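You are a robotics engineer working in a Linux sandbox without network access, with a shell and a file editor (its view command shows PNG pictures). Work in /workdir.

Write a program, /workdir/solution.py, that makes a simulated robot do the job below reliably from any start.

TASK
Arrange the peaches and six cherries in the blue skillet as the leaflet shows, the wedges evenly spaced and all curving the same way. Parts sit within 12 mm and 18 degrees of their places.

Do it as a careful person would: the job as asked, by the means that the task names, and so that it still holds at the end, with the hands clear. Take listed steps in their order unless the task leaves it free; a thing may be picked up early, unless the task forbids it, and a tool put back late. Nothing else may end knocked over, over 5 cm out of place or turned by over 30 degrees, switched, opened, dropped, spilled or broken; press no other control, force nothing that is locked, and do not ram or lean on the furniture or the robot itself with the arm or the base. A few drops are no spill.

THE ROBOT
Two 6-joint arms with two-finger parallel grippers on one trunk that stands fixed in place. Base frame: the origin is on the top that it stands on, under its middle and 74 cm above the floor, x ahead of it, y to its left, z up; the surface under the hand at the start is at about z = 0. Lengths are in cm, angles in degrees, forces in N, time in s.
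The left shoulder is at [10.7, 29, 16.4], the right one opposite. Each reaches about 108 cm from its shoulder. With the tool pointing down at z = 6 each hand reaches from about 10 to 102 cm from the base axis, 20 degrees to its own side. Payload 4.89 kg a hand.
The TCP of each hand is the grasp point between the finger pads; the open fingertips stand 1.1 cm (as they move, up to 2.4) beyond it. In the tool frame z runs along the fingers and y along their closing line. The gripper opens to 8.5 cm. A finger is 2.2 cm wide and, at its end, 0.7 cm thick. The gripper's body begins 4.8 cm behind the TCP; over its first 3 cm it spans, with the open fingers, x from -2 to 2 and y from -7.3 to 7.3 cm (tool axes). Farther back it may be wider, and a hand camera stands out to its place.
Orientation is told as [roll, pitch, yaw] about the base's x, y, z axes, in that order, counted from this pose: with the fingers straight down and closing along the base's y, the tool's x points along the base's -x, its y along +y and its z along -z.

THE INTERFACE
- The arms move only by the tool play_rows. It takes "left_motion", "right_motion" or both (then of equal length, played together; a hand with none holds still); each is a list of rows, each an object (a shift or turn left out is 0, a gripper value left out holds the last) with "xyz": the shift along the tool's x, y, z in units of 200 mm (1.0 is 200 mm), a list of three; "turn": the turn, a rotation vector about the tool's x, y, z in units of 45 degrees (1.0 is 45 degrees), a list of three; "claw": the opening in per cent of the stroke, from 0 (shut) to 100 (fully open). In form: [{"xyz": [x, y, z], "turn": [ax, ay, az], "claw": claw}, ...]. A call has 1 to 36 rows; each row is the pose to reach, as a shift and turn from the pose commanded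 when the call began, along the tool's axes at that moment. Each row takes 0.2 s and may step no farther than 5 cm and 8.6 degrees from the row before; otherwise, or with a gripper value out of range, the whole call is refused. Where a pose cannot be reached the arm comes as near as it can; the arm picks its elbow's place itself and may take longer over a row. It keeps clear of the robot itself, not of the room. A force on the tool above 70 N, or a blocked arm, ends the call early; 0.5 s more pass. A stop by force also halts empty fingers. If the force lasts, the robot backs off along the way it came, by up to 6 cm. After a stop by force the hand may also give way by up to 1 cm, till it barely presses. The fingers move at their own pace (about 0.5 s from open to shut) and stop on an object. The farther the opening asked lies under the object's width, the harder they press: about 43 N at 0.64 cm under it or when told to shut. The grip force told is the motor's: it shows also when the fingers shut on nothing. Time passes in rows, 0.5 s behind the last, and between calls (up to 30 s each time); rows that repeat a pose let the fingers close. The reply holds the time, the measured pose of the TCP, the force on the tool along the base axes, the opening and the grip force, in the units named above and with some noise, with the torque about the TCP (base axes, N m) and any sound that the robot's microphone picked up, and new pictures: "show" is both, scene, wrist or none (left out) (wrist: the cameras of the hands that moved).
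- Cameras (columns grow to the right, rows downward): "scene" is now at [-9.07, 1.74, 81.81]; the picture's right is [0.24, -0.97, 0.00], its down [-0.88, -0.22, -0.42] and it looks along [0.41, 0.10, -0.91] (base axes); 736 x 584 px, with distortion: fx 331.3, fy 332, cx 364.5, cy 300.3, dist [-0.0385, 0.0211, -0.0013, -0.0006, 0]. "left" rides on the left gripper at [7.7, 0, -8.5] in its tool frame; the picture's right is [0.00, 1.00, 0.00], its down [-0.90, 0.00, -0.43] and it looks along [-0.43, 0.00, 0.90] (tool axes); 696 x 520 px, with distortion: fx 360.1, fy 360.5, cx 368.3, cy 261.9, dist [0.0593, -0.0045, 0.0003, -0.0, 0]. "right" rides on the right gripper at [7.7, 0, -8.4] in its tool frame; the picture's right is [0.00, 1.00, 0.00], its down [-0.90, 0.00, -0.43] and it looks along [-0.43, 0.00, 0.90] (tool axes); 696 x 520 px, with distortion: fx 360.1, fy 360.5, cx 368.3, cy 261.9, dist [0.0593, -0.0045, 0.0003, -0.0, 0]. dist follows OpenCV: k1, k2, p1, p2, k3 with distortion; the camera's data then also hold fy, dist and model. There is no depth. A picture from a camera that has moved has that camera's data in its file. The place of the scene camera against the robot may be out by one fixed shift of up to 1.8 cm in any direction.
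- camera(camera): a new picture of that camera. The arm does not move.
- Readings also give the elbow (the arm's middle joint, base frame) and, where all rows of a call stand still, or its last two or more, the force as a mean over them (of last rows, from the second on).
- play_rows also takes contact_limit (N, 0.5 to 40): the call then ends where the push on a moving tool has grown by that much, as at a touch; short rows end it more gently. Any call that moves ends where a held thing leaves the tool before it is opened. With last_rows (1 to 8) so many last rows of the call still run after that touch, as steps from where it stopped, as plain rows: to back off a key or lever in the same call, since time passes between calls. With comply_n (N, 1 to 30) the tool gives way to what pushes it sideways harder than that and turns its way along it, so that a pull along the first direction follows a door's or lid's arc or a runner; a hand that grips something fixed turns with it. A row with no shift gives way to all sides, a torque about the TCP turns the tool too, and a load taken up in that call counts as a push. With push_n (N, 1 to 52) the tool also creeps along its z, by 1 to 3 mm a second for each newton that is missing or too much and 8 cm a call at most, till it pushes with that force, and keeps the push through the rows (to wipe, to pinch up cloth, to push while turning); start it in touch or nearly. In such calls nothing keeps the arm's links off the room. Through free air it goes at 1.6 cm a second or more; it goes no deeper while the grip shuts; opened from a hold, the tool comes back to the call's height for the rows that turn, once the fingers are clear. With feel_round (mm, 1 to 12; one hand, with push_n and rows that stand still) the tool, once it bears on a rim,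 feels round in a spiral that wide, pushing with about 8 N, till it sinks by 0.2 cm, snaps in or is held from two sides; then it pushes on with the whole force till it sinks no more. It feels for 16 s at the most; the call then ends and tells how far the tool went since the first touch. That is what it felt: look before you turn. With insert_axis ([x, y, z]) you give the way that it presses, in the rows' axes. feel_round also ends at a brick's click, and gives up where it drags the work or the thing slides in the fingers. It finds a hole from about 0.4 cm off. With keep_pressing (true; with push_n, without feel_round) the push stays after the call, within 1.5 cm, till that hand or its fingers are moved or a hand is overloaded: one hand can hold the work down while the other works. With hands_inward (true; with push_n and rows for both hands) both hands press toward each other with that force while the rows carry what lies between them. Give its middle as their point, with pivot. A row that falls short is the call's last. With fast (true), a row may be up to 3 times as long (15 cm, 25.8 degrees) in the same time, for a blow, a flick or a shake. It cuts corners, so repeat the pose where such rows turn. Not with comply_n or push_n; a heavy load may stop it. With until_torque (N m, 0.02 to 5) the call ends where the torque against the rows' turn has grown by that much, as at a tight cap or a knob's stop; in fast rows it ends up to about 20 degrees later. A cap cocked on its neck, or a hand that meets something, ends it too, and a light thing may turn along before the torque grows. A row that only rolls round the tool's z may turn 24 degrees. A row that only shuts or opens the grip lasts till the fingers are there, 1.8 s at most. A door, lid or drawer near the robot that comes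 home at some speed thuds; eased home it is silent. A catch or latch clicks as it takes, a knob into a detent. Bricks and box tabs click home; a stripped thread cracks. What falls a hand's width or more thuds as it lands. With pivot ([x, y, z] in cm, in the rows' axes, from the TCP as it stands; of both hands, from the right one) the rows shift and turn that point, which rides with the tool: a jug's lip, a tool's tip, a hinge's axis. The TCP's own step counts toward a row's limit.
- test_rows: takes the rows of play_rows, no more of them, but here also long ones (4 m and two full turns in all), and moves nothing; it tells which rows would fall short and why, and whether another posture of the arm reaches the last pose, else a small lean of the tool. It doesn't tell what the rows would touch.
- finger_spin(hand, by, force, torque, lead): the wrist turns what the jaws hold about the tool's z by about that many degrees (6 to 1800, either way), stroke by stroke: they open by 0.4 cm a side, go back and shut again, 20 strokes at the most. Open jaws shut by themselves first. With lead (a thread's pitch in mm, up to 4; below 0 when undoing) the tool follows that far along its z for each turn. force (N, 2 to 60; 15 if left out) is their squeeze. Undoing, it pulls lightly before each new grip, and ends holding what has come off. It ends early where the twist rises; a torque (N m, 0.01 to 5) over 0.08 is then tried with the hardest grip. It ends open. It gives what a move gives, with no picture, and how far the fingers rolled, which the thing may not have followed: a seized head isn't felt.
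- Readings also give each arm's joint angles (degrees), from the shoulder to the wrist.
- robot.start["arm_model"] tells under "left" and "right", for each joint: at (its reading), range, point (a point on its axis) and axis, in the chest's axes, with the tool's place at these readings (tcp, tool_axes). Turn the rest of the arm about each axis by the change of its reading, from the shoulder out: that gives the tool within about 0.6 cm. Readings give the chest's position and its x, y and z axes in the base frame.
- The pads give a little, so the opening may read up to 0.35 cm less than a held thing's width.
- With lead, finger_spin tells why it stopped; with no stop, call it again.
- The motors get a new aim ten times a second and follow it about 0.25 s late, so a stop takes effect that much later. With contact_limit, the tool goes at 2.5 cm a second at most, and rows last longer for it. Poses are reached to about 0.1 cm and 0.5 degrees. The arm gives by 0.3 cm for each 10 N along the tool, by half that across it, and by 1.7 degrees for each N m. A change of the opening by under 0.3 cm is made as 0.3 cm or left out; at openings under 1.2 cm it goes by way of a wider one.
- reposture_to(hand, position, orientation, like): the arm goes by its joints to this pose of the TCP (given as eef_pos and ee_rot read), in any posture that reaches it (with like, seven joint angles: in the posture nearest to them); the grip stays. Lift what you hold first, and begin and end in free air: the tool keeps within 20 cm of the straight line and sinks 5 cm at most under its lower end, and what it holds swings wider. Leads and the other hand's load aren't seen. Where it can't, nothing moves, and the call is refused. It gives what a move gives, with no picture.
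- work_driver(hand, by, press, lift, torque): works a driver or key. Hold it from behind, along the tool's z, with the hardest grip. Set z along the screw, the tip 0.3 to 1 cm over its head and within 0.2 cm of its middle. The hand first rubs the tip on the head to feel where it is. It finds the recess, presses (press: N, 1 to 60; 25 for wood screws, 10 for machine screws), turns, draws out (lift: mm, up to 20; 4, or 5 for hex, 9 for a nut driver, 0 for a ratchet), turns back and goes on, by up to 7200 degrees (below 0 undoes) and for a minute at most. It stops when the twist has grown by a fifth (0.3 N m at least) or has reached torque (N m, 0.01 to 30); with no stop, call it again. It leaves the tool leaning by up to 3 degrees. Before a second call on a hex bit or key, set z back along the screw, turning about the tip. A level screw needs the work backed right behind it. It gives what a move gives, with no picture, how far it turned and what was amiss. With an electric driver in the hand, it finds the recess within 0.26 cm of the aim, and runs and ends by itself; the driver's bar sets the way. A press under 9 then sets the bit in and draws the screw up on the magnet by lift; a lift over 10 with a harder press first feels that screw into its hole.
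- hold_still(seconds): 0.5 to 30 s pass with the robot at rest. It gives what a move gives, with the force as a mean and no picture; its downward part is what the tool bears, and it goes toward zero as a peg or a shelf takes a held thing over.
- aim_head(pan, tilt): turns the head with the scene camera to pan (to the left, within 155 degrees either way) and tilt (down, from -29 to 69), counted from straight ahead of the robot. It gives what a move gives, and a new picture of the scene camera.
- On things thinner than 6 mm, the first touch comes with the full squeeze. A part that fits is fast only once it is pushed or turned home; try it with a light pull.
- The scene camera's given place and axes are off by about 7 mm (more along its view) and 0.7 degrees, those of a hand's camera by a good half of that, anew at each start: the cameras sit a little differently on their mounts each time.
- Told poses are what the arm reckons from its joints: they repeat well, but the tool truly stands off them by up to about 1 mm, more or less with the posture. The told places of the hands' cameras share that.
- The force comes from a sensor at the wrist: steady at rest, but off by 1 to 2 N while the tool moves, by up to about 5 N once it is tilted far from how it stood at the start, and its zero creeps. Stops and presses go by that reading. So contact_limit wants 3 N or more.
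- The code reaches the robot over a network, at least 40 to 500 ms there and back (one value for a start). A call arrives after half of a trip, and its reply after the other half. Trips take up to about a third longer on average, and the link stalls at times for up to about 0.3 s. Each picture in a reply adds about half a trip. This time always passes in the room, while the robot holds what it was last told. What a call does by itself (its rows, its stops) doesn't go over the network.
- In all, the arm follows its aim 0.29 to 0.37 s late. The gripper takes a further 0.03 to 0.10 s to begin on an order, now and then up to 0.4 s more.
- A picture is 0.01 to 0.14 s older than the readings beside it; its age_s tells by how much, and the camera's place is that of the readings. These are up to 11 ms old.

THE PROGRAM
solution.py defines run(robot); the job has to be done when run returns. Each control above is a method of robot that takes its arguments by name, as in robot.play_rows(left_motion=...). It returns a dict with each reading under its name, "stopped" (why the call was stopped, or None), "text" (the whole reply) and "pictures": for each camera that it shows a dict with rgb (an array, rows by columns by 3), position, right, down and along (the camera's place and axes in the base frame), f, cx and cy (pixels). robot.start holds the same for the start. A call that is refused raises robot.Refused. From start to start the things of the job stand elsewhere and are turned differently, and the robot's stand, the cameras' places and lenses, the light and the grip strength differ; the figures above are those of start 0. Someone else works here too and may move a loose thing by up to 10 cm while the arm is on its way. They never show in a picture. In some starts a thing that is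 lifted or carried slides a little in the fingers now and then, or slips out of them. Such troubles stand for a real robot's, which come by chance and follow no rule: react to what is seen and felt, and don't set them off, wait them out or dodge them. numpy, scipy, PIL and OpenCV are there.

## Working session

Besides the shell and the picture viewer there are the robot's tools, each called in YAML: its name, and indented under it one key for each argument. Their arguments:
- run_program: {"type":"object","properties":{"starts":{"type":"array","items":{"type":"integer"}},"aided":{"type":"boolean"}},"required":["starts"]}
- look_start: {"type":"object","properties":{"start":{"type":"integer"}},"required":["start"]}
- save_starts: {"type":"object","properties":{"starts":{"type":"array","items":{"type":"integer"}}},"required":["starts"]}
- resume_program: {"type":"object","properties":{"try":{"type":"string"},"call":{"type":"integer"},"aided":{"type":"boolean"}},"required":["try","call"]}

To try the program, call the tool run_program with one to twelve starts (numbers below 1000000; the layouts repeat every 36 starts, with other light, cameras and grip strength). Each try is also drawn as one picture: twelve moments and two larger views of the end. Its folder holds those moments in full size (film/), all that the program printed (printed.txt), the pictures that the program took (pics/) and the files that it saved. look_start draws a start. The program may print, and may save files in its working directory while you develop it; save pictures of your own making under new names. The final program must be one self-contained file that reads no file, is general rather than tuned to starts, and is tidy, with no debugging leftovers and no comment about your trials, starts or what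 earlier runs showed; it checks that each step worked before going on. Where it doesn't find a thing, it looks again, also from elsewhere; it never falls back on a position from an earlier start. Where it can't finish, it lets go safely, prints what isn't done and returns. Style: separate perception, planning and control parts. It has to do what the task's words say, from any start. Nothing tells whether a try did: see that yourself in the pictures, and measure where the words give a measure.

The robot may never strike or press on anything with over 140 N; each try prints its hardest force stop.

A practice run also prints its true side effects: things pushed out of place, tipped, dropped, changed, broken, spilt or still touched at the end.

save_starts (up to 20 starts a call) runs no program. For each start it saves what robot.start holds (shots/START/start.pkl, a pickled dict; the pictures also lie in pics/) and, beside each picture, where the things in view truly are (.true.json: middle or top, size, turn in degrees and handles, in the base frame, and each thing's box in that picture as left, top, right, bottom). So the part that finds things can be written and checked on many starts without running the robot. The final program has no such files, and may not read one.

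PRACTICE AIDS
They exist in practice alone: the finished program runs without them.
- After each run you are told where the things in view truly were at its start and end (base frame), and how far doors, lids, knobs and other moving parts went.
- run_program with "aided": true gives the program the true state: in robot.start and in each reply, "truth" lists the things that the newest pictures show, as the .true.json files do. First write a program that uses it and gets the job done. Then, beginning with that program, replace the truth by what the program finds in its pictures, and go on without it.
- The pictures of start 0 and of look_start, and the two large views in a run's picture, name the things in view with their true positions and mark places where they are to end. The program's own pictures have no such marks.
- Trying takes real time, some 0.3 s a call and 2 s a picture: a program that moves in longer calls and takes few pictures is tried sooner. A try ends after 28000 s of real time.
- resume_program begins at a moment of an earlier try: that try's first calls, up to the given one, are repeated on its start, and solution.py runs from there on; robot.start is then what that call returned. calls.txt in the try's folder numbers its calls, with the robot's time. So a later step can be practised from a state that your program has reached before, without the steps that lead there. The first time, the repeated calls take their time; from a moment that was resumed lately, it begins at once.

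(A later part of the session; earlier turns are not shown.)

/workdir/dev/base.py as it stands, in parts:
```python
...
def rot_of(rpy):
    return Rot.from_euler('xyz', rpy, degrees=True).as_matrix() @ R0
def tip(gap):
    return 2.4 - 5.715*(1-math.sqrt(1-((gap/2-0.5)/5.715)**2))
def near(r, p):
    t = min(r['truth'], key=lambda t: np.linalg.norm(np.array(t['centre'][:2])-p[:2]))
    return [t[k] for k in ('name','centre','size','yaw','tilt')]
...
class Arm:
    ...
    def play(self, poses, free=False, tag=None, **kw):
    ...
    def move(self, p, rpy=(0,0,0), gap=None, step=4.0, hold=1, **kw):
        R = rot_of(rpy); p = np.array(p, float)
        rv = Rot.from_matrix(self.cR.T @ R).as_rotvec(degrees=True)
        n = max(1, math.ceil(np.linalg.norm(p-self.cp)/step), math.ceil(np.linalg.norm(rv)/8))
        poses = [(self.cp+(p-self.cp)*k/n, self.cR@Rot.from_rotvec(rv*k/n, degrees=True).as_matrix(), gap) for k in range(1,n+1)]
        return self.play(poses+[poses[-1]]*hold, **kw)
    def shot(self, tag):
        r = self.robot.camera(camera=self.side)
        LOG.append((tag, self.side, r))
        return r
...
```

```bash
cd /workdir/runs; for d in $(ls -d 0* | tail -1); do cat $d/printed.txt | cut -c1-900; done
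```

```text
[28.9, -38.3, 3] (0, 0, 0) {'stopped': None, 'text': "right hand would fall short: row 1 (row 1: the arm would meet the robot's body; short by 1.3 cm and 0.0 degrees; no clear posture reaches the last pose from here; it does with the tool turned by [-11.0, 11.0, 0.0] degrees about the base axes)", 'right hand would fall short': "row 1 (row 1: the arm would meet the robot's body; short by 1.3 cm and 0.0 degrees; no clear posture reaches the last pose from here; it does with the tool turned by [-11.0, 11.0, 0.0] degrees about the base axes)"} 0.1582939624786377
[28.9, -38.3, 3] (0, 0, 90) {'stopped': None, 'text': "right hand would fall short: row 1 (row 1: the arm would meet the robot's body; short by 1.2 cm and 5.0 degrees; no clear posture reaches the last pose from here; it does with the tool turned by [0.0, -15.0, 0.0] degrees about the base axes)", 'right hand would fall short': "row 1 (row 1: the arm would meet the robot's body; short by 1.2 cm and 5.0 degrees; no clear posture reaches the last pose from here; it does with the tool turned by [0.0, -15.0, 0.0] degrees about the base axes)"} 0.1712045669555664
[28.9, -38.3, 3] (0, 0, -90) {'stopped': None, 'text': "right hand would fall short: row 1 (row 1: the arm would meet the robot's body; short by 1.2 cm and 5.0 degrees; no clear posture reaches the last pose from here; it does with the tool turned by [0.0, 15.0, 0.0] degrees about the base axes)", 'right hand would fall short': "row 1 (row 1: the arm would meet the robot's body; short by 1.2 cm and 5.0 degrees; no clear posture reaches the last pose from here; it does with the tool turned by [0.0, 15.0, 0.0] degrees about the base axes)"} 0.1715395450592041
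[28.9, -38.3, 3] (0, 15, 0) {'stopped': None, 'text': 'every row is in reach', 'every row is in reach': ''} 0.14512395858764648
[23.2, -35.1, 3] (0, 0, 0) {'stopped': None, 'text': "right hand would fall short: row 1 (row 1: the arm would meet the robot's body; short by 6.3 cm and 0.0 degrees; no clear posture reaches the last pose from here; it does with the tool turned by [-11.0, 11.0, 0.0] degrees about the base axes)", 'right hand would fall short': "row 1 (row 1: the arm would meet the robot's body; short by 6.3 cm and 0.0 degrees; no clear posture reaches the last pose from here; it does with the tool turned by [-11.0, 11.0, 0.0] degrees about the base axes)"} 0.18062615394592285
[23.2, -35.1, 3] (0, 25, 0) {'stopped': None, 'text': 'every row is in reach', 'every row is in reach': ''} 0.13702702522277832
[26.5, 19.8, 3.6] (-25, 0, -12) {'stopped': None, 'text': 'every row is in reach', 'every row is in reach': ''} 0.1589508056640625
[31, -46, 3] (0, 0, 0) {'stopped': None, 'text': 'left hand would fall short: row 1 (row 1: the arm would meet the other arm; short by 27.0 cm and 0.0 degrees; no clear posture reaches the last pose from here)', 'left hand would fall short': 'row 1 (row 1: the arm would meet the other arm; short by 27.0 cm and 0.0 degrees; no clear posture reaches the last pose from here)'} 0.234649658203125
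```

```bash
cd /workdir; cat > dev/e6.py <<'E'
def wedges(robot, cases):
    L = Arm(robot,'left')
    T = robot.start['truth']
    L.move(L.p+[0,0,8],free=True); L.move([36,28,20],free=True)
    W = [t for t in T if t['name']=='peach wedge']
    for t, (phi,h,top) in zip(W, cases):
        c = np.array(t['centre']); y = t['yaw']
        rpy=(phi,0,y); R=rot_of(rpy); ey=np.array([-math.sin(math.radians(y)),math.cos(math.radians(y)),0])
        def tcp(g):
            mid = np.array([c[0],c[1],0])+ey*0.4
            mid[2] = 0.5+h+(g/2+0.7)*abs(math.sin(math.radians(phi)))
            return mid - R[:,2]*tip(g)
        L.move(tcp(3.2)+[0,0,3],rpy,gap=3.2,free=True)
        L.move(tcp(3.2),rpy,step=1)
        p=tcp(1.6)
        L.play([(tcp(3.2),R,2.2),(tcp(2.2),R,2.2),(p,R,2.2),(p,R,2.2)])
        out=[]; g=1.7; n=0
        while n<12 and g>1.2:
            r=L.play([(p,R,g+0.36),(p,R,g)])
            out.append('%.2f:%.1f/%.0f%s'%(g,L.grip,L.F[2],'!' if r['stopped'] else ''))
            if n==0 and L.grip<top: g-=0.06
            else: n+=1
        L.play([(p,R,2.2),(tcp(2.8),R,2.8),(tcp(2.8)+[0,0,1],R),(tcp(2.8)+[0,0,4],R)])
        print('RES',phi,h,' '.join(out))
    L.move([36,28,20]); r=L.shot('end')
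    print('END',[near(r,np.array(t['centre']))[-1] for t in W])
def run(robot):
    x = robot.start['left_eef_pos'][0]
    if abs(x-55.7)<0.1: wedges(robot,[(-25,0.1,1.5)]*3+[(-25,0.35,1.5)]*3+[(-33,0.1,1.5)]*2+[(-33,0.3,1.5)]*2)
    else: wedges(robot,[(-25,0.1,3.5)]*3+[(-25,0.35,3.5)]*3+[(-33,0.1,3.5)]*2+[(-33,0.3,3.5)]*2)
E
cat dev/base.py dev/e6.py > solution.py
```

```text
(no output)
```

run_program:
  starts: [0,13]
  aided: true

```text
start 0: the program ran to its end; ended at 355 s after 201 calls; force stops 0; side effects: pw wedge broken; picture: runs/009_start0/film.png
truly, at the start (base frame, cm): peach wedge middle [35.4, 42.4, 1.1], turned -12.0 degrees; peach wedge middle [34.2, 37.0, 1.1], turned -8.0 degrees; peach wedge middle [33.1, 31.6, 1.1], turned -18.0 degrees; peach wedge middle [31.9, 26.2, 1.1], turned -9.0 degrees; peach wedge middle [30.7, 20.9, 1.1], turned -11.0 degrees; peach wedge middle [44.4, 40.4, 1.1], turned -18.0 degrees; peach wedge middle [43.2, 35.0, 1.1], turned -7.0 degrees; peach wedge middle [42.1, 29.6, 1.1], turned -15.0 degrees; peach wedge middle [40.9, 24.3, 1.1], turned -15.0 degrees; peach wedge middle [39.7, 18.9, 1.1], turned -7.0 degrees; peach half middle [14.7, -14.0, 1.7], turned -54.0 degrees; candied cherry middle [16.3, -20.4, 1.3], turned -54.0 degrees; candied cherry middle [18.9, -24.0, 1.3], turned -4.0 degrees; candied cherry middle [21.4, -27.6, 1.3], turned 46.0 degrees; candied cherry middle [20.2, -17.6, 1.3], turned 96.0 degrees; candied cherry middle [22.8, -21.2, 1.3], turned 146.0 degrees
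truly, at the end (base frame, cm): peach wedge middle [35.5, 42.4, 1.1], turned -12.0 degrees; peach wedge middle [34.3, 37.0, 1.1], turned -8.0 degrees; peach wedge middle [33.1, 31.6, 1.1], turned -18.0 degrees; peach wedge middle [31.7, 26.4, 1.6], turned -20.0 degrees; peach wedge middle [30.7, 20.8, 1.1], turned -11.0 degrees; peach wedge middle [44.4, 40.3, 1.1], turned -18.0 degrees; peach wedge middle [43.3, 34.9, 1.1], turned -7.0 degrees; peach wedge middle [42.0, 29.5, 1.1], turned -15.0 degrees; peach wedge middle [40.9, 24.1, 1.1], turned -15.0 degrees; peach wedge middle [39.7, 18.6, 1.1], turned -7.0 degrees; peach half middle [14.7, -14.0, 1.7], turned -54.0 degrees; candied cherry middle [16.3, -20.4, 1.3], turned -54.0 degrees; candied cherry middle [18.9, -24.0, 1.3], turned -4.0 degrees; candied cherry middle [21.4, -27.6, 1.3], turned 46.0 degrees; candied cherry middle [20.2, -17.6, 1.3], turned 96.0 degrees; candied cherry middle [22.8, -21.2, 1.3], turned 146.0 degrees
RES -25 0.1 1.70:0.0/1 1.64:0.0/1 1.58:0.6/1 1.52:1.8/0 1.52:2.6/1 1.52:2.6/1 1.52:1.1/1 1.52:0.7/1 1.52:1.4/1 1.52:1.2/1 1.52:2.4/1 1.52:0.7/2 1.52:2.5/1 1.52:2.0/1 1.52:2.3/1
RES -25 0.1 1.70:0.0/1 1.64:0.0/1 1.58:1.2/1 1.52:2.8/1 1.52:1.8/1 1.52:1.3/1 1.52:3.1/1 1.52:2.7/1 1.52:2.4/1 1.52:2.2/1 1.52:2.8/1 1.52:2.8/1 1.52:2.1/2 1.52:2.4/1 1.52:1.7/1
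RES -25 0.1 1.70:0.0/0 1.64:0.1/1 1.58:1.7/1 1.58:1.8/1 1.58:1.8/1 1.58:1.0/1 1.58:0.6/1 1.58:0.0/1 1.58:1.0/0 1.58:0.6/0 1.58:1.3/1 1.58:1.7/1 1.58:0.6/1 1.58:2.0/1
l None err [0.18 0.22 0.5 ] gap 1.35 grip 0.0 F [0.4, 1.1, 5.0] stopped in row 2 (left hand): the held thing left the tool; the commanded pose is now the 
RES -25 0.35 1.70:0.1/0 1.64:0.1/1 1.58:0.0/1 1.52:0.1/1 1.46:1.0/0 1.40:1.3/0 1.34:0.0/5! 1.28:0.1/15 1.22:0.3/0
RES -25 0.35 1.70:0.0/1 1.64:0.1/1 1.58:0.0/1 1.52:0.1/1 1.46:1.4/1 1.40:3.3/1 1.40:3.0/1 1.40:1.3/1 1.40:2.7/1 1.40:1.3/1 1.40:1.9/1 1.40:1.3/1 1.40:1.9/2 1.40:1.5/1 1.40:3.0/1 1.40:2.2/1 1.40:2.9/1
RES -25 0.35 1.70:0.1/1 1.64:0.1/1 1.58:0.1/1 1.52:0.0/1 1.46:1.9/1 1.46:1.1/2 1.46:0.1/1 1.46:0.7/1 1.46:2.0/1 1.46:0.5/1 1.46:0.8/1 1.46:1.1/1 1.46:1.3/1 1.46:1.0/1 1.46:0.7/1 1.46:0.1/1
RES -33 0.1 1.70:0.1/1 1.64:0.4/1 1.58:0.7/1 1.52:0.7/1 1.46:1.7/2 1.46:2.1/2 1.46:6.3/4 1.46:1.8/1 1.46:2.1/2 1.46:1.6/1 1.46:1.0/1 1.46:2.5/3 1.46:1.2/2 1.46:1.3/2 1.46:2.0/2 1.46:1.5/1
RES -33 0.1 1.70:0.0/0 1.64:0.0/1 1.58:0.1/1 1.52:0.3/1 1.46:1.6/2 1.46:1.4/2 1.46:1.9/2 1.46:1.8/2 1.46:1.2/2 1.46:1.2/1 1.46:1.7/3 1.46:0.9/2 1.46:0.8/1 1.46:1.8/2 1.46:1.7/3 1.46:0.4/2
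RES -33 0.3 1.70:0.3/1 1.64:0.0/1 1.58:0.1/1 1.52:0.0/1 1.46:0.1/1 1.40:0.6/1 1.34:1.1/2 1.28:2.0/5 1.28:0.2/2 1.28:0.1/1 1.28:0.3/1 1.28:0.4/1 1.28:0.1/1 1.28:0.2/1 1.28:0.0/1 1.28:0.2/0 1.28:0.5/2 1.28:1.0/3 1.28:0.5/2
RES -33 0.3 1.70:0.0/0 1.64:0.1/0 1.58:0.0/0 1.52:0.2/1 1.46:0.1/0 1.40:0.3/1 1.34:0.5/1 1.28:0.9/3 1.22:2.3/4 1.22:6.0/8 1.22:0.1/1 1.22:0.0/1 1.22:0.1/1 1.22:0.0/1 1.22:0.0/1 1.22:0.2/1 1.22:0.2/1 1.22:0.1/1 1.22:0.0/1 1.22:0.1/1
END [25, 25, 25, 56, 25, 25, 25, 25, 25, 25]

start 13: the program ran to its end; ended at 301 s after 202 calls; force stops 0; side effects: pw wedge broken; picture: runs/009_start13/film.png
truly, at the start (base frame, cm): peach wedge middle [34.7, 39.4, 1.1], turned 2.0 degrees; peach wedge middle [34.9, 33.9, 1.1], turned 7.0 degrees; peach wedge middle [35.2, 28.4, 1.1], turned -4.0 degrees; peach wedge middle [35.4, 22.9, 1.1], turned 6.0 degrees; peach wedge middle [35.7, 17.4, 1.1], turned 4.0 degrees; peach wedge middle [43.9, 39.8, 1.1], turned -3.0 degrees; peach wedge middle [44.1, 34.3, 1.1], turned 8.0 degrees; peach wedge middle [44.4, 28.8, 1.1], turned 0.0 degrees; peach wedge middle [44.6, 23.3, 1.1], turned 0.0 degrees; peach wedge middle [44.8, 17.8, 1.1], turned 8.0 degrees; peach half middle [24.8, -20.9, 1.7], turned -93.0 degrees; candied cherry middle [22.0, -26.9, 1.3], turned -93.0 degrees; candied cherry middle [21.8, -31.3, 1.3], turned -43.0 degrees; candied cherry middle [21.6, -35.7, 1.3], turned 7.0 degrees; candied cherry middle [26.8, -27.2, 1.3], turned 57.0 degrees; candied cherry middle [26.6, -31.6, 1.3], turned 107.0 degrees
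truly, at the end (base frame, cm): peach wedge middle [34.7, 39.5, 1.1], turned 0.0 degrees; peach wedge middle [35.0, 34.1, 1.1], turned 6.0 degrees; peach wedge middle [35.2, 28.5, 1.1], turned -5.0 degrees; peach wedge middle [35.5, 23.0, 1.1], turned 5.0 degrees; peach wedge middle [35.7, 17.4, 1.1], turned 3.0 degrees; peach wedge middle [43.9, 39.7, 1.1], turned -4.0 degrees; peach wedge middle [44.2, 34.3, 1.1], turned 7.0 degrees; peach wedge middle [44.4, 28.7, 1.1], turned 0.0 degrees; peach wedge middle [44.6, 23.0, 1.1], turned 0.0 degrees; peach wedge middle [44.9, 17.5, 1.1], turned 8.0 degrees; peach half middle [24.8, -20.9, 1.7], turned -93.0 degrees; candied cherry middle [22.0, -26.9, 1.3], turned -93.0 degrees; candied cherry middle [21.8, -31.3, 1.3], turned -43.0 degrees; candied cherry middle [21.6, -35.7, 1.3], turned 7.0 degrees; candied cherry middle [26.8, -27.2, 1.3], turned 57.0 degrees; candied cherry middle [26.6, -31.6, 1.3], turned 107.0 degrees
 [-0.04 -0.05  0.03] gap 1.48 grip 0.0 F [-0.9, -0.6, 1.4] stopped in row 2 (left hand): the held thing left the tool; the commanded pose is now the 
RES -25 0.1 1.70:0.7/2 1.64:1.5/2 1.58:2.0/2 1.52:2.7/2 1.46:3.6/2 1.46:3.4/2 1.46:5.0/2 1.46:3.6/2 1.46:3.3/2 1.46:3.5/2 1.46:2.8/2 1.46:0.0/1! 1.46:0.1/2 1.46:0.1/1 1.46:0.0/1 1.46:0.0/1
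RES -25 0.1 1.70:0.6/1 1.64:0.2/1 1.58:1.8/1 1.52:1.8/1 1.46:3.6/1 1.46:3.6/1 1.46:2.9/1 1.46:4.0/1 1.46:3.6/1 1.46:3.7/2 1.46:2.8/1 1.46:4.4/1 1.46:3.0/1 1.46:2.5/1 1.46:4.4/1 1.46:2.9/1
l None err [-0.01  0.05 -0.04] gap 1.4 grip 1.1 F [-0.6, -0.4, 0.6] stopped in row 2 (left hand): the held thing left the tool; the commanded pose is now the 
RES -25 0.35 1.70:0.1/2 1.64:0.2/2 1.58:0.0/2 1.52:0.0/2 1.46:0.1/2 1.40:1.7/2 1.34:3.6/2 1.34:2.6/2 1.34:2.2/2 1.34:2.4/2 1.34:2.3/2 1.34:1.1/1! 1.34:0.6/1 1.34:2.1/1 1.34:0.3/1 1.34:1.7/0 1.34:0.7/1 1.34:1.0/1
RES -25 0.35 1.70:0.1/1 1.64:0.0/0 1.58:0.1/1 1.52:0.2/1 1.46:1.6/1 1.40:1.1/1 1.34:3.6/2 1.34:1.8/1 1.34:3.2/1 1.34:2.7/1 1.34:2.1/1 1.34:3.6/1 1.34:2.5/1 1.34:2.4/1 1.34:2.9/1 1.34:1.9/1 1.34:2.6/1 1.34:2.0/1
l None err [ 0.09 -0.01  0.08] gap 1.44 grip 1.0 F [-0.4, -0.6, 2.9] stopped in row 2 (left hand): the held thing left the tool; the commanded pose is now the 
RES -25 0.35 1.70:0.0/2 1.64:0.1/1 1.58:0.0/1 1.52:0.0/1 1.46:0.7/1 1.40:1.0/3! 1.34:2.1/2 1.28:3.9/1 1.28:3.6/2 1.28:3.2/1 1.28:3.7/1 1.28:4.1/2 1.28:3.9/1 1.28:2.4/1 1.28:3.1/2 1.28:2.6/1 1.28:4.6/1 1.28:4.0/2 1.28:2.2/4
l None err [-0.01 -0.05 -0.  ] gap 1.36 grip 1.5 F [-0.5, -2.3, 3.1] stopped in row 2 (left hand): the held thing left the tool; the commanded pose is now the 
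RES -33 0.1 1.70:0.0/1 1.64:0.0/1 1.58:0.7/2 1.52:1.2/2 1.46:1.5/2 1.40:2.6/4 1.34:3.8/5 1.34:2.8/3 1.34:2.6/4 1.34:3.3/3 1.34:4.0/2 1.34:2.7/4 1.34:2.6/4 1.34:1.5/3! 1.34:0.6/2 1.34:1.3/2 1.34:0.8/2 1.34:0.6/2
l None err [ 0.   -0.01  0.04] gap 1.4 grip 0.8 F [-0.4, -0.9, 1.9] stopped in row 2 (left hand): the held thing left the tool; the commanded pose is now the 
RES -33 0.1 1.70:0.1/1 1.64:0.7/2 1.58:0.7/2 1.52:1.2/2 1.46:1.7/3 1.40:1.9/3 1.34:4.5/3 1.34:0.8/2! 1.34:0.5/2 1.34:1.1/3 1.34:1.0/2 1.34:1.4/2 1.34:0.3/2 1.34:1.3/2 1.34:1.0/1 1.34:1.1/2 1.34:0.8/3 1.34:1.6/3
RES -33 0.3 1.70:0.0/1 1.64:0.1/1 1.58:0.0/1 1.52:0.1/1 1.46:0.1/1 1.40:1.4/2 1.34:1.0/4 1.28:2.5/5 1.22:1.6/4
RES -33 0.3 1.70:0.2/1 1.64:0.0/1 1.58:0.1/1 1.52:0.1/1 1.46:0.1/2 1.40:1.1/2 1.34:1.0/3 1.28:1.1/3 1.22:2.1/4
END [25, 20, 25, 23, 25, 25, 23, 23, 25, 25]
```

```bash
cd /workdir/runs; for d in $(ls -d 0* | tail -2); do echo $d; grep -E '^(RES|END)' $d/printed.txt | cut -c1-250; done; cd ..; python3 - <<'E'
import pickle
for s in range(0,36):
    st=pickle.load(open(f'/workdir/shots/{s}/start.pkl','rb'))
    print(s,[round(x) for x in st['left_joint angles']],[round(x) for x in st['right_joint angles']], st['arm_model']['left']['point'][0], st['arm_model']['right']['point'][0]) if s in (1,8,19,23,34) else None
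E
```

```text
009_start0
RES -25 0.1 1.70:0.0/1 1.64:0.0/1 1.58:0.6/1 1.52:1.8/0 1.52:2.6/1 1.52:2.6/1 1.52:1.1/1 1.52:0.7/1 1.52:1.4/1 1.52:1.2/1 1.52:2.4/1 1.52:0.7/2 1.52:2.5/1 1.52:2.0/1 1.52:2.3/1
RES -25 0.1 1.70:0.0/1 1.64:0.0/1 1.58:1.2/1 1.52:2.8/1 1.52:1.8/1 1.52:1.3/1 1.52:3.1/1 1.52:2.7/1 1.52:2.4/1 1.52:2.2/1 1.52:2.8/1 1.52:2.8/1 1.52:2.1/2 1.52:2.4/1 1.52:1.7/1
RES -25 0.1 1.70:0.0/0 1.64:0.1/1 1.58:1.7/1 1.58:1.8/1 1.58:1.8/1 1.58:1.0/1 1.58:0.6/1 1.58:0.0/1 1.58:1.0/0 1.58:0.6/0 1.58:1.3/1 1.58:1.7/1 1.58:0.6/1 1.58:2.0/1
RES -25 0.35 1.70:0.1/0 1.64:0.1/1 1.58:0.0/1 1.52:0.1/1 1.46:1.0/0 1.40:1.3/0 1.34:0.0/5! 1.28:0.1/15 1.22:0.3/0
RES -25 0.35 1.70:0.0/1 1.64:0.1/1 1.58:0.0/1 1.52:0.1/1 1.46:1.4/1 1.40:3.3/1 1.40:3.0/1 1.40:1.3/1 1.40:2.7/1 1.40:1.3/1 1.40:1.9/1 1.40:1.3/1 1.40:1.9/2 1.40:1.5/1 1.40:3.0/1 1.40:2.2/1 1.40:2.9/1
RES -25 0.35 1.70:0.1/1 1.64:0.1/1 1.58:0.1/1 1.52:0.0/1 1.46:1.9/1 1.46:1.1/2 1.46:0.1/1 1.46:0.7/1 1.46:2.0/1 1.46:0.5/1 1.46:0.8/1 1.46:1.1/1 1.46:1.3/1 1.46:1.0/1 1.46:0.7/1 1.46:0.1/1
RES -33 0.1 1.70:0.1/1 1.64:0.4/1 1.58:0.7/1 1.52:0.7/1 1.46:1.7/2 1.46:2.1/2 1.46:6.3/4 1.46:1.8/1 1.46:2.1/2 1.46:1.6/1 1.46:1.0/1 1.46:2.5/3 1.46:1.2/2 1.46:1.3/2 1.46:2.0/2 1.46:1.5/1
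RES -33 0.1 1.70:0.0/0 1.64:0.0/1 1.58:0.1/1 1.52:0.3/1 1.46:1.6/2 1.46:1.4/2 1.46:1.9/2 1.46:1.8/2 1.46:1.2/2 1.46:1.2/1 1.46:1.7/3 1.46:0.9/2 1.46:0.8/1 1.46:1.8/2 1.46:1.7/3 1.46:0.4/2
RES -33 0.3 1.70:0.3/1 1.64:0.0/1 1.58:0.1/1 1.52:0.0/1 1.46:0.1/1 1.40:0.6/1 1.34:1.1/2 1.28:2.0/5 1.28:0.2/2 1.28:0.1/1 1.28:0.3/1 1.28:0.4/1 1.28:0.1/1 1.28:0.2/1 1.28:0.0/1 1.28:0.2/0 1.28:0.5/2 1.28:1.0/3 1.28:0.5/2
RES -33 0.3 1.70:0.0/0 1.64:0.1/0 1.58:0.0/0 1.52:0.2/1 1.46:0.1/0 1.40:0.3/1 1.34:0.5/1 1.28:0.9/3 1.22:2.3/4 1.22:6.0/8 1.22:0.1/1 1.22:0.0/1 1.22:0.1/1 1.22:0.0/1 1.22:0.0/1 1.22:0.2/1 1.22:0.2/1 1.22:0.1/1 1.22:0.0/1 1.22:0.1/1
END [25, 25, 25, 56, 25, 25, 25, 25, 25, 25]
009_start13
RES -25 0.1 1.70:0.1/0 1.64:0.0/1 1.58:1.1/0 1.52:2.6/0 1.46:1.9/1 1.40:3.9/0 1.40:3.0/1 1.40:4.8/1 1.40:4.3/1 1.40:3.0/1 1.40:4.6/1 1.40:4.6/1 1.40:3.6/1 1.40:4.5/1 1.40:4.3/1 1.40:3.2/1 1.40:4.7/1
RES -25 0.1 1.70:0.7/2 1.64:1.5/2 1.58:2.0/2 1.52:2.7/2 1.46:3.6/2 1.46:3.4/2 1.46:5.0/2 1.46:3.6/2 1.46:3.3/2 1.46:3.5/2 1.46:2.8/2 1.46:0.0/1! 1.46:0.1/2 1.46:0.1/1 1.46:0.0/1 1.46:0.0/1
RES -25 0.1 1.70:0.6/1 1.64:0.2/1 1.58:1.8/1 1.52:1.8/1 1.46:3.6/1 1.46:3.6/1 1.46:2.9/1 1.46:4.0/1 1.46:3.6/1 1.46:3.7/2 1.46:2.8/1 1.46:4.4/1 1.46:3.0/1 1.46:2.5/1 1.46:4.4/1 1.46:2.9/1
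RES -25 0.35 1.70:0.1/2 1.64:0.2/2 1.58:0.0/2 1.52:0.0/2 1.46:0.1/2 1.40:1.7/2 1.34:3.6/2 1.34:2.6/2 1.34:2.2/2 1.34:2.4/2 1.34:2.3/2 1.34:1.1/1! 1.34:0.6/1 1.34:2.1/1 1.34:0.3/1 1.34:1.7/0 1.34:0.7/1 1.34:1.0/1
RES -25 0.35 1.70:0.1/1 1.64:0.0/0 1.58:0.1/1 1.52:0.2/1 1.46:1.6/1 1.40:1.1/1 1.34:3.6/2 1.34:1.8/1 1.34:3.2/1 1.34:2.7/1 1.34:2.1/1 1.34:3.6/1 1.34:2.5/1 1.34:2.4/1 1.34:2.9/1 1.34:1.9/1 1.34:2.6/1 1.34:2.0/1
RES -25 0.35 1.70:0.0/2 1.64:0.1/1 1.58:0.0/1 1.52:0.0/1 1.46:0.7/1 1.40:1.0/3! 1.34:2.1/2 1.28:3.9/1 1.28:3.6/2 1.28:3.2/1 1.28:3.7/1 1.28:4.1/2 1.28:3.9/1 1.28:2.4/1 1.28:3.1/2 1.28:2.6/1 1.28:4.6/1 1.28:4.0/2 1.28:2.2/4
RES -33 0.1 1.70:0.0/1 1.64:0.0/1 1.58:0.7/2 1.52:1.2/2 1.46:1.5/2 1.40:2.6/4 1.34:3.8/5 1.34:2.8/3 1.34:2.6/4 1.34:3.3/3 1.34:4.0/2 1.34:2.7/4 1.34:2.6/4 1.34:1.5/3! 1.34:0.6/2 1.34:1.3/2 1.34:0.8/2 1.34:0.6/2
RES -33 0.1 1.70:0.1/1 1.64:0.7/2 1.58:0.7/2 1.52:1.2/2 1.46:1.7/3 1.40:1.9/3 1.34:4.5/3 1.34:0.8/2! 1.34:0.5/2 1.34:1.1/3 1.34:1.0/2 1.34:1.4/2 1.34:0.3/2 1.34:1.3/2 1.34:1.0/1 1.34:1.1/2 1.34:0.8/3 1.34:1.6/3
RES -33 0.3 1.70:0.0/1 1.64:0.1/1 1.58:0.0/1 1.52:0.1/1 1.46:0.1/1 1.40:1.4/2 1.34:1.0/4 1.28:2.5/5 1.22:1.6/4
RES -33 0.3 1.70:0.2/1 1.64:0.0/1 1.58:0.1/1 1.52:0.1/1 1.46:0.1/2 1.40:1.1/2 1.34:1.0/3 1.28:1.1/3 1.22:2.1/4
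END [25, 20, 25, 23, 25, 25, 23, 23, 25, 25]
1 [-74, -12, 0, 106, 94, 90, -74] [33, 14, 0, 88, 102, 90, 33] [6.0, 42.0, 0.0] [6.0, -42.0, 0.0]
8 [-96, -17, 0, 112, 95, 90, -96] [40, 20, 0, 73, 93, 90, 40] [6.0, 42.0, 0.0] [6.0, -42.0, 0.0]
19 [-40, -32, 0, 120, 88, 90, -40] [41, 8, 0, 87, 95, 90, 41] [6.0, 42.0, 0.0] [6.0, -42.0, 0.0]
23 [-37, -30, 0, 118, 88, 90, -37] [41, 7, 0, 83, 90, 90, 41] [6.0, 42.0, 0.0] [6.0, -42.0, 0.0]
34 [5, -5, 0, 94, 90, 90, 5] [-58, -14, 0, 102, 88, 90, -58] [6.0, 42.0, 0.0] [6.0, -42.0, 0.0]
```

```bash
cd /workdir; cat > dev/e7.py <<'E'
def wedges(robot, cases):
    L = Arm(robot,'left')
    T = robot.start['truth']
    L.move(L.p+[0,0,8],free=True); L.move([36,28,20],free=True)
    W = [t for t in T if t['name']=='peach wedge']
    for t, (phi,h,extra,mode) in zip(W, cases):
        c = np.array(t['centre']); y = t['yaw']
        rpy=(phi,0,y); R=rot_of(rpy); ey=np.array([-math.sin(math.radians(y)),math.cos(math.radians(y)),0])
        def tcp(g):
            mid = np.array([c[0],c[1],0])+ey*0.4
            mid[2] = 0.5+h+(g/2+0.7)*abs(math.sin(math.radians(phi)))
            return mid - R[:,2]*tip(g)
        L.move(tcp(3.2)+[0,0,3],rpy,gap=3.2,free=True)
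        L.move(tcp(3.2),rpy,step=1)
        p=tcp(1.6)
        L.play([(tcp(3.2),R,2.2),(tcp(2.2),R,2.2),(p,R,2.2),(p,R,2.2)])
        out=[]; g=1.72
        def note(r): out.append('%.2f:%.1f%s'%(g,L.grip,'!' if r['stopped'] else ''))
        while g>1.2:
            note(L.play([(p,R,g+0.36),(p,R,g)]))
            if L.grip>0.7: break
            g-=0.05
        g-=extra
        if mode=='cycle':
            e=R[:,0]*0.02
            for k in range(4):
                r=L.play([(p+e,R,g+0.36),(p,R,g),(p-e,R,g)]*12); note(r)
                if r['stopped']: break
        else:
            if extra: note(L.play([(p,R,g+0.36),(p,R,g)]))
            note(L.move(p+[0,0,4],rpy,step=1))
            for k in range(2):
                note(L.move(p+[4,-10,8],(phi,0,y-60))); note(L.move(p+[0,0,8],rpy))
            note(L.move(p+[0,0,1.5],rpy,step=2)); print(near(L.shot('x'),c))
            note(L.move(p+[0,0,0.15],rpy,step=0.5))
        L.play([(p+[0,0,0.15],R,2.2),(tcp(2.8),R,2.8),(tcp(2.8)+[0,0,1],R),(tcp(2.8)+[0,0,4],R)])
        print('RES',phi,h,extra,mode,' '.join(out))
    L.move([36,28,20]); r=L.shot('end')
    print('END',[near(r,np.array(t['centre']))[-1] for t in W])
def run(robot):
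    x = robot.start['left_eef_pos'][0]
    if abs(x-55.7)<0.1: wedges(robot,[(-25,0.15,0,'cycle'),(-25,0.15,0.12,'cycle')]*5)
    elif abs(x-53.47)<0.1: wedges(robot,[(-25,0.15,0.12,'cycle'),(-25,0.15,0,'cycle')]*5)
    else: wedges(robot,[(-25,0.15,0,'carry'),(-25,0.15,0.06,'carry')]*5)
E
cat dev/base.py dev/e7.py > solution.py
```

```text
(no output)
```

run_program:
  starts: [0,13,15]
  aided: true

```text
start 0: the program ran to its end; ended at 463 s after 121 calls; force stops 0; side effects: pw wedge broken; pw wedge broken; pw wedge broken; pw wedge broken; pw wedge broken; picture: runs/010_start0/film.png
truly, at the start (base frame, cm): peach wedge middle [35.4, 42.4, 1.1], turned -12.0 degrees; peach wedge middle [34.2, 37.0, 1.1], turned -8.0 degrees; peach wedge middle [33.1, 31.6, 1.1], turned -18.0 degrees; peach wedge middle [31.9, 26.2, 1.1], turned -9.0 degrees; peach wedge middle [30.7, 20.9, 1.1], turned -11.0 degrees; peach wedge middle [44.4, 40.4, 1.1], turned -18.0 degrees; peach wedge middle [43.2, 35.0, 1.1], turned -7.0 degrees; peach wedge middle [42.1, 29.6, 1.1], turned -15.0 degrees; peach wedge middle [40.9, 24.3, 1.1], turned -15.0 degrees; peach wedge middle [39.7, 18.9, 1.1], turned -7.0 degrees; peach half middle [14.7, -14.0, 1.7], turned -54.0 degrees; candied cherry middle [16.3, -20.4, 1.3], turned -54.0 degrees; candied cherry middle [18.9, -24.0, 1.3], turned -4.0 degrees; candied cherry middle [21.4, -27.6, 1.3], turned 46.0 degrees; candied cherry middle [20.2, -17.6, 1.3], turned 96.0 degrees; candied cherry middle [22.8, -21.2, 1.3], turned 146.0 degrees
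truly, at the end (base frame, cm): peach wedge middle [35.4, 42.4, 1.1], turned -12.0 degrees; peach wedge middle [34.3, 36.9, 1.1], turned -8.0 degrees; peach wedge middle [33.1, 31.6, 1.1], turned -18.0 degrees; peach wedge middle [31.9, 26.1, 1.1], turned -9.0 degrees; peach wedge middle [30.7, 20.9, 1.1], turned -11.0 degrees; peach wedge middle [44.4, 40.4, 1.1], turned -18.0 degrees; peach wedge middle [43.2, 35.0, 1.1], turned -7.0 degrees; peach wedge middle [42.1, 29.6, 1.1], turned -15.0 degrees; peach wedge middle [40.9, 24.3, 1.1], turned -15.0 degrees; peach wedge middle [39.8, 18.8, 1.1], turned -7.0 degrees; peach half middle [14.7, -14.0, 1.7], turned -54.0 degrees; candied cherry middle [16.3, -20.4, 1.3], turned -54.0 degrees; candied cherry middle [18.9, -24.0, 1.3], turned -4.0 degrees; candied cherry middle [21.4, -27.6, 1.3], turned 46.0 degrees; candied cherry middle [20.2, -17.6, 1.3], turned 96.0 degrees; candied cherry middle [22.8, -21.2, 1.3], turned 146.0 degrees
RES -25 0.15 0 cycle 1.72:0.0 1.67:0.0 1.62:0.8 1.62:0.0 1.62:0.1 1.62:0.2 1.62:0.1
RES -25 0.15 0.12 cycle 1.72:0.0 1.67:0.1 1.62:0.0 1.57:0.5 1.52:0.9 1.40:0.0 1.40:0.0 1.40:0.1 1.40:0.1
RES -25 0.15 0 cycle 1.72:0.0 1.67:0.0 1.62:0.9 1.62:0.0 1.62:0.0 1.62:0.0 1.62:0.0
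RES -25 0.15 0.12 cycle 1.72:0.0 1.67:0.0 1.62:0.1 1.57:0.5 1.52:1.0 1.40:0.1 1.40:0.0 1.40:0.0 1.40:0.1
RES -25 0.15 0 cycle 1.72:0.0 1.67:0.0 1.62:0.2 1.57:0.2 1.52:1.9 1.52:0.0 1.52:0.1 1.52:0.0 1.52:0.0
l None err [-0.01 -0.02 -0.  ] gap 1.39 grip 0.0 F [0.1, -0.2, 0.8] stopped in row 36 (left hand): the held thing left the tool; the commanded pose is now the
RES -25 0.15 0.12 cycle 1.72:0.0 1.67:0.1 1.62:0.7 1.57:0.3 1.52:1.1 1.40:4.6 1.40:0.0!
RES -25 0.15 0 cycle 1.72:0.1 1.67:0.0 1.62:0.1 1.57:2.1 1.57:0.1 1.57:1.2 1.57:0.7 1.57:1.4
RES -25 0.15 0.12 cycle 1.72:0.1 1.67:1.1 1.55:1.8 1.55:1.9 1.55:1.7 1.55:1.4
RES -25 0.15 0 cycle 1.72:0.0 1.67:0.1 1.62:0.1 1.57:2.0 1.57:0.6 1.57:1.4 1.57:0.1 1.57:1.9
l None err [ 0.02 -0.03 -0.  ] gap 1.45 grip 0.0 F [0.0, -0.5, 0.6] stopped in row 36 (left hand): the held thing left the tool; the commanded pose is now the
RES -25 0.15 0.12 cycle 1.72:0.1 1.67:0.0 1.62:1.0 1.50:2.1 1.50:2.4 1.50:2.5 1.50:0.0!
END [25, 21, 25, 21, 21, 21, 25, 25, 25, 20]

start 13: the program ran to its end; ended at 444 s after 118 calls; force stops 0; side effects: pw wedge broken; pw wedge broken; picture: runs/010_start13/film.png
truly, at the start (base frame, cm): peach wedge middle [34.7, 39.4, 1.1], turned 2.0 degrees; peach wedge middle [34.9, 33.9, 1.1], turned 7.0 degrees; peach wedge middle [35.2, 28.4, 1.1], turned -4.0 degrees; peach wedge middle [35.4, 22.9, 1.1], turned 6.0 degrees; peach wedge middle [35.7, 17.4, 1.1], turned 4.0 degrees; peach wedge middle [43.9, 39.8, 1.1], turned -3.0 degrees; peach wedge middle [44.1, 34.3, 1.1], turned 8.0 degrees; peach wedge middle [44.4, 28.8, 1.1], turned 0.0 degrees; peach wedge middle [44.6, 23.3, 1.1], turned 0.0 degrees; peach wedge middle [44.8, 17.8, 1.1], turned 8.0 degrees; peach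 half middle [24.8, -20.9, 1.7], turned -93.0 degrees; candied cherry middle [22.0, -26.9, 1.3], turned -93.0 degrees; candied cherry middle [21.8, -31.3, 1.3], turned -43.0 degrees; candied cherry middle [21.6, -35.7, 1.3], turned 7.0 degrees; candied cherry middle [26.8, -27.2, 1.3], turned 57.0 degrees; candied cherry middle [26.6, -31.6, 1.3], turned 107.0 degrees
truly, at the end (base frame, cm): peach wedge middle [34.7, 39.4, 1.1], turned 2.0 degrees; peach wedge middle [35.0, 34.0, 1.1], turned 7.0 degrees; peach wedge middle [35.2, 28.4, 1.1], turned -5.0 degrees; peach wedge middle [35.4, 22.8, 1.1], turned 6.0 degrees; peach wedge middle [35.6, 17.3, 1.1], turned 4.0 degrees; peach wedge middle [43.9, 39.7, 1.1], turned -3.0 degrees; peach wedge middle [44.1, 34.3, 1.1], turned 8.0 degrees; peach wedge middle [44.4, 28.7, 1.1], turned 0.0 degrees; peach wedge middle [44.6, 23.2, 1.1], turned 0.0 degrees; peach wedge middle [44.9, 17.8, 1.1], turned 8.0 degrees; peach half middle [24.8, -20.9, 1.7], turned -93.0 degrees; candied cherry middle [22.0, -26.9, 1.3], turned -93.0 degrees; candied cherry middle [21.8, -31.3, 1.3], turned -43.0 degrees; candied cherry middle [21.6, -35.7, 1.3], turned 7.0 degrees; candied cherry middle [26.8, -27.2, 1.3], turned 57.0 degrees; candied cherry middle [26.6, -31.6, 1.3], turned 107.0 degrees
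RES -25 0.15 0.12 cycle 1.72:0.1 1.67:0.0 1.62:0.9 1.50:2.8 1.50:3.3 1.50:2.1 1.50:2.9
RES -25 0.15 0 cycle 1.72:0.1 1.67:0.1 1.62:0.1 1.57:1.2 1.57:0.3 1.57:0.4 1.57:1.7 1.57:1.7
l None err [-0.03  0.05 -0.  ] gap 1.44 grip 0.3 F [0.0, -0.2, 1.5] stopped in row 36 (left hand): the held thing left the tool; the commanded pose is now the
RES -25 0.15 0.12 cycle 1.72:0.1 1.67:0.1 1.62:0.2 1.57:1.1 1.45:2.5 1.45:0.3!
RES -25 0.15 0 cycle 1.72:0.1 1.67:0.0 1.62:0.1 1.57:1.3 1.57:2.1 1.57:0.4 1.57:0.3 1.57:0.4
RES -25 0.15 0.12 cycle 1.72:0.0 1.67:0.0 1.62:0.4 1.57:0.9 1.45:3.5 1.45:3.0 1.45:3.0 1.45:2.8
RES -25 0.15 0 cycle 1.72:0.0 1.67:0.1 1.62:0.0 1.57:1.1 1.57:0.9 1.57:1.7 1.57:0.3 1.57:0.1
RES -25 0.15 0.12 cycle 1.72:0.1 1.67:0.1 1.62:0.6 1.57:2.3 1.45:4.0 1.45:3.0 1.45:3.0 1.45:3.2
RES -25 0.15 0 cycle 1.72:0.0 1.67:0.8 1.67:0.0 1.67:0.2 1.67:0.0 1.67:0.0
RES -25 0.15 0.12 cycle 1.72:0.2 1.67:0.1 1.62:0.0 1.57:1.3 1.45:0.1 1.45:0.4 1.45:0.1 1.45:0.1
RES -25 0.15 0 cycle 1.72:0.1 1.67:0.1 1.62:1.0 1.62:1.2 1.62:1.1 1.62:0.5 1.62:1.5
END [25, 25, 23, 25, 25, 25, 25, 25, 23, 25]

start 15: the program ran to its end; ended at 294 s after 174 calls; force stops 0; side effects: pw wedge broken; picture: runs/010_start15/film.png
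truly, at the start (base frame, cm): peach wedge middle [35.1, 52.9, 1.1], turned -2.0 degrees; peach wedge middle [34.9, 47.4, 1.1], turned 2.0 degrees; peach wedge middle [34.7, 42.0, 1.1], turned -8.0 degrees; peach wedge middle [34.5, 36.5, 1.1], turned 1.0 degrees; peach wedge middle [34.3, 31.0, 1.1], turned -1.0 degrees; peach wedge middle [44.3, 52.6, 1.1], turned -8.0 degrees; peach wedge middle [44.1, 47.1, 1.1], turned 3.0 degrees; peach wedge middle [43.9, 41.6, 1.1], turned -5.0 degrees; peach wedge middle [43.7, 36.1, 1.1], turned -5.0 degrees; peach wedge middle [43.5, 30.6, 1.1], turned 3.0 degrees; peach half middle [18.3, -15.2, 1.7], turned -65.0 degrees; candied cherry middle [18.8, -21.8, 1.3], turned -65.0 degrees; candied cherry middle [20.7, -25.8, 1.3], turned -15.0 degrees; candied cherry middle [22.5, -29.8, 1.3], turned 35.0 degrees; candied cherry middle [23.1, -19.8, 1.3], turned 85.0 degrees; candied cherry middle [25.0, -23.8, 1.3], turned 135.0 degrees
truly, at the end (base frame, cm): peach wedge middle [35.1, 52.7, 1.1], turned -2.0 degrees; peach wedge middle [34.9, 47.2, 1.1], turned 2.0 degrees; peach wedge middle [34.7, 41.9, 1.1], turned -8.0 degrees; peach wedge middle [37.4, 28.9, 1.8], turned 24.0 degrees; peach wedge middle [34.2, 30.9, 1.1], turned -1.0 degrees; peach wedge middle [44.4, 52.5, 1.1], turned -8.0 degrees; peach wedge middle [44.1, 47.0, 1.1], turned 3.0 degrees; peach wedge middle [43.9, 41.5, 1.1], turned -4.0 degrees; peach wedge middle [43.7, 36.0, 1.1], turned -5.0 degrees; peach wedge middle [43.4, 30.5, 1.1], turned 3.0 degrees; peach half middle [18.3, -15.2, 1.7], turned -65.0 degrees; candied cherry middle [18.8, -21.8, 1.3], turned -65.0 degrees; candied cherry middle [20.7, -25.8, 1.3], turned -15.0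 degrees; candied cherry middle [22.5, -29.8, 1.3], turned 35.0 degrees; candied cherry middle [23.1, -19.8, 1.3], turned 85.0 degrees; candied cherry middle [25.0, -23.8, 1.3], turned 135.0 degrees
['peach wedge', [35.1, 52.8, 1.1], [6.2, 2.6, 2.1], -2.0, 25]
RES -25 0.15 0 carry 1.72:0.2 1.67:0.0 1.62:0.0 1.57:0.6 1.52:1.6 1.52:0.1 1.52:0.0 1.52:0.0 1.52:0.1 1.52:0.1 1.52:0.1 1.52:0.4
l None err [ 0.05  0.01 -0.04] gap 1.44 grip 0.9 F [-0.1, 0.1, 0.0] stopped in row 2 (left hand): the held thing left the tool; the commanded pose is now the 
['peach wedge', [34.9, 47.3, 1.1], [6.2, 2.6, 2.1], 2.0, 23]
RES -25 0.15 0.06 carry 1.72:0.0 1.67:0.5 1.62:0.2 1.57:0.2 1.52:1.5 1.46:0.9! 1.46:0.0 1.46:0.1 1.46:0.1 1.46:0.1 1.46:0.1 1.46:0.1 1.46:0.1
['peach wedge', [34.7, 41.9, 1.1], [6.2, 2.6, 2.1], -8.0, 25]
RES -25 0.15 0 carry 1.72:0.0 1.67:0.0 1.62:0.1 1.57:1.0 1.57:0.0 1.57:0.0 1.57:0.1 1.57:0.1 1.57:0.0 1.57:0.0 1.57:0.0
['peach wedge', [34.2, 31.2, 1.1], [6.2, 2.6, 2.1], 3.0, 25]
RES -25 0.15 0.06 carry 1.72:0.0 1.67:0.1 1.62:0.2 1.57:0.8 1.51:1.9 1.51:1.8 1.51:0.0 1.51:0.1 1.51:0.0 1.51:0.1 1.51:0.0 1.51:0.0
['peach wedge', [34.2, 30.8, 1.1], [6.2, 2.6, 2.1], 0.0, 25]
RES -25 0.15 0 carry 1.72:0.4 1.67:0.1 1.62:0.5 1.57:1.2 1.57:0.1 1.57:0.0 1.57:0.0 1.57:0.0 1.57:0.0 1.57:0.1 1.57:0.4
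['peach wedge', [44.4, 52.5, 2.6], [6.2, 2.6, 2.1], -8.0, 24]
RES -25 0.15 0.06 carry 1.72:0.0 1.67:0.0 1.62:0.0 1.57:0.4 1.52:1.9 1.46:2.3 1.46:2.8 1.46:3.0 1.46:2.5 1.46:2.6 1.46:2.5 1.46:2.9 1.46:2.5
['peach wedge', [44.1, 46.9, 1.1], [6.2, 2.6, 2.1], 3.0, 25]
RES -25 0.15 0 carry 1.72:0.1 1.67:0.3 1.62:0.1 1.57:0.3 1.52:1.1 1.52:0.1 1.52:0.1 1.52:0.1 1.52:0.0 1.52:0.1 1.52:0.2 1.52:0.6
['peach wedge', [43.9, 41.6, 2.7], [6.2, 2.6, 2.1], -5.0, 24]
RES -25 0.15 0.06 carry 1.72:0.1 1.67:0.3 1.62:0.0 1.57:1.2 1.51:2.4 1.51:2.2 1.51:2.7 1.51:2.8 1.51:3.0 1.51:2.1 1.51:2.4 1.51:2.5
['peach wedge', [43.7, 36.0, 1.1], [6.2, 2.6, 2.1], -5.0, 25]
RES -25 0.15 0 carry 1.72:0.1 1.67:0.1 1.62:0.0 1.57:0.8 1.57:0.0 1.57:0.1 1.57:0.1 1.57:0.0 1.57:0.0 1.57:0.0 1.57:0.1
['peach wedge', [43.5, 30.5, 2.6], [6.2, 2.6, 2.1], 3.0, 24]
RES -25 0.15 0.06 carry 1.72:0.1 1.67:0.0 1.62:0.0 1.57:0.5 1.52:2.4 1.46:2.8 1.46:2.4 1.46:2.8 1.46:2.8 1.46:2.9 1.46:3.0 1.46:2.3 1.46:3.1
END [25, 23, 25, 25, 25, 25, 25, 25, 25, 25]
```

```bash
cd /workdir/runs; for d in $(ls -d 0* | tail -3); do echo $d; grep -E '^(RES|END)' $d/printed.txt | cut -c1-250; done
```

```text
010_start0
RES -25 0.15 0 cycle 1.72:0.0 1.67:0.0 1.62:0.8 1.62:0.0 1.62:0.1 1.62:0.2 1.62:0.1
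RES -25 0.15 0.12 cycle 1.72:0.0 1.67:0.1 1.62:0.0 1.57:0.5 1.52:0.9 1.40:0.0 1.40:0.0 1.40:0.1 1.40:0.1
RES -25 0.15 0 cycle 1.72:0.0 1.67:0.0 1.62:0.9 1.62:0.0 1.62:0.0 1.62:0.0 1.62:0.0
RES -25 0.15 0.12 cycle 1.72:0.0 1.67:0.0 1.62:0.1 1.57:0.5 1.52:1.0 1.40:0.1 1.40:0.0 1.40:0.0 1.40:0.1
RES -25 0.15 0 cycle 1.72:0.0 1.67:0.0 1.62:0.2 1.57:0.2 1.52:1.9 1.52:0.0 1.52:0.1 1.52:0.0 1.52:0.0
RES -25 0.15 0.12 cycle 1.72:0.0 1.67:0.1 1.62:0.7 1.57:0.3 1.52:1.1 1.40:4.6 1.40:0.0!
RES -25 0.15 0 cycle 1.72:0.1 1.67:0.0 1.62:0.1 1.57:2.1 1.57:0.1 1.57:1.2 1.57:0.7 1.57:1.4
RES -25 0.15 0.12 cycle 1.72:0.1 1.67:1.1 1.55:1.8 1.55:1.9 1.55:1.7 1.55:1.4
RES -25 0.15 0 cycle 1.72:0.0 1.67:0.1 1.62:0.1 1.57:2.0 1.57:0.6 1.57:1.4 1.57:0.1 1.57:1.9
RES -25 0.15 0.12 cycle 1.72:0.1 1.67:0.0 1.62:1.0 1.50:2.1 1.50:2.4 1.50:2.5 1.50:0.0!
END [25, 21, 25, 21, 21, 21, 25, 25, 25, 20]
010_start13
RES -25 0.15 0.12 cycle 1.72:0.1 1.67:0.0 1.62:0.9 1.50:2.8 1.50:3.3 1.50:2.1 1.50:2.9
RES -25 0.15 0 cycle 1.72:0.1 1.67:0.1 1.62:0.1 1.57:1.2 1.57:0.3 1.57:0.4 1.57:1.7 1.57:1.7
RES -25 0.15 0.12 cycle 1.72:0.1 1.67:0.1 1.62:0.2 1.57:1.1 1.45:2.5 1.45:0.3!
RES -25 0.15 0 cycle 1.72:0.1 1.67:0.0 1.62:0.1 1.57:1.3 1.57:2.1 1.57:0.4 1.57:0.3 1.57:0.4
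RES -25 0.15 0.12 cycle 1.72:0.0 1.67:0.0 1.62:0.4 1.57:0.9 1.45:3.5 1.45:3.0 1.45:3.0 1.45:2.8
RES -25 0.15 0 cycle 1.72:0.0 1.67:0.1 1.62:0.0 1.57:1.1 1.57:0.9 1.57:1.7 1.57:0.3 1.57:0.1
RES -25 0.15 0.12 cycle 1.72:0.1 1.67:0.1 1.62:0.6 1.57:2.3 1.45:4.0 1.45:3.0 1.45:3.0 1.45:3.2
RES -25 0.15 0 cycle 1.72:0.0 1.67:0.8 1.67:0.0 1.67:0.2 1.67:0.0 1.67:0.0
RES -25 0.15 0.12 cycle 1.72:0.2 1.67:0.1 1.62:0.0 1.57:1.3 1.45:0.1 1.45:0.4 1.45:0.1 1.45:0.1
RES -25 0.15 0 cycle 1.72:0.1 1.67:0.1 1.62:1.0 1.62:1.2 1.62:1.1 1.62:0.5 1.62:1.5
END [25, 25, 23, 25, 25, 25, 25, 25, 23, 25]
010_start15
RES -25 0.15 0 carry 1.72:0.2 1.67:0.0 1.62:0.0 1.57:0.6 1.52:1.6 1.52:0.1 1.52:0.0 1.52:0.0 1.52:0.1 1.52:0.1 1.52:0.1 1.52:0.4
RES -25 0.15 0.06 carry 1.72:0.0 1.67:0.5 1.62:0.2 1.57:0.2 1.52:1.5 1.46:0.9! 1.46:0.0 1.46:0.1 1.46:0.1 1.46:0.1 1.46:0.1 1.46:0.1 1.46:0.1
RES -25 0.15 0 carry 1.72:0.0 1.67:0.0 1.62:0.1 1.57:1.0 1.57:0.0 1.57:0.0 1.57:0.1 1.57:0.1 1.57:0.0 1.57:0.0 1.57:0.0
RES -25 0.15 0.06 carry 1.72:0.0 1.67:0.1 1.62:0.2 1.57:0.8 1.51:1.9 1.51:1.8 1.51:0.0 1.51:0.1 1.51:0.0 1.51:0.1 1.51:0.0 1.51:0.0
RES -25 0.15 0 carry 1.72:0.4 1.67:0.1 1.62:0.5 1.57:1.2 1.57:0.1 1.57:0.0 1.57:0.0 1.57:0.0 1.57:0.0 1.57:0.1 1.57:0.4
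RES -25 0.15 0.06 carry 1.72:0.0 1.67:0.0 1.62:0.0 1.57:0.4 1.52:1.9 1.46:2.3 1.46:2.8 1.46:3.0 1.46:2.5 1.46:2.6 1.46:2.5 1.46:2.9 1.46:2.5
RES -25 0.15 0 carry 1.72:0.1 1.67:0.3 1.62:0.1 1.57:0.3 1.52:1.1 1.52:0.1 1.52:0.1 1.52:0.1 1.52:0.0 1.52:0.1 1.52:0.2 1.52:0.6
RES -25 0.15 0.06 carry 1.72:0.1 1.67:0.3 1.62:0.0 1.57:1.2 1.51:2.4 1.51:2.2 1.51:2.7 1.51:2.8 1.51:3.0 1.51:2.1 1.51:2.4 1.51:2.5
RES -25 0.15 0 carry 1.72:0.1 1.67:0.1 1.62:0.0 1.57:0.8 1.57:0.0 1.57:0.1 1.57:0.1 1.57:0.0 1.57:0.0 1.57:0.0 1.57:0.1
RES -25 0.15 0.06 carry 1.72:0.1 1.67:0.0 1.62:0.0 1.57:0.5 1.52:2.4 1.46:2.8 1.46:2.4 1.46:2.8 1.46:2.8 1.46:2.9 1.46:3.0 1.46:2.3 1.46:3.1
END [25, 23, 25, 25, 25, 25, 25, 25, 25, 25]
```

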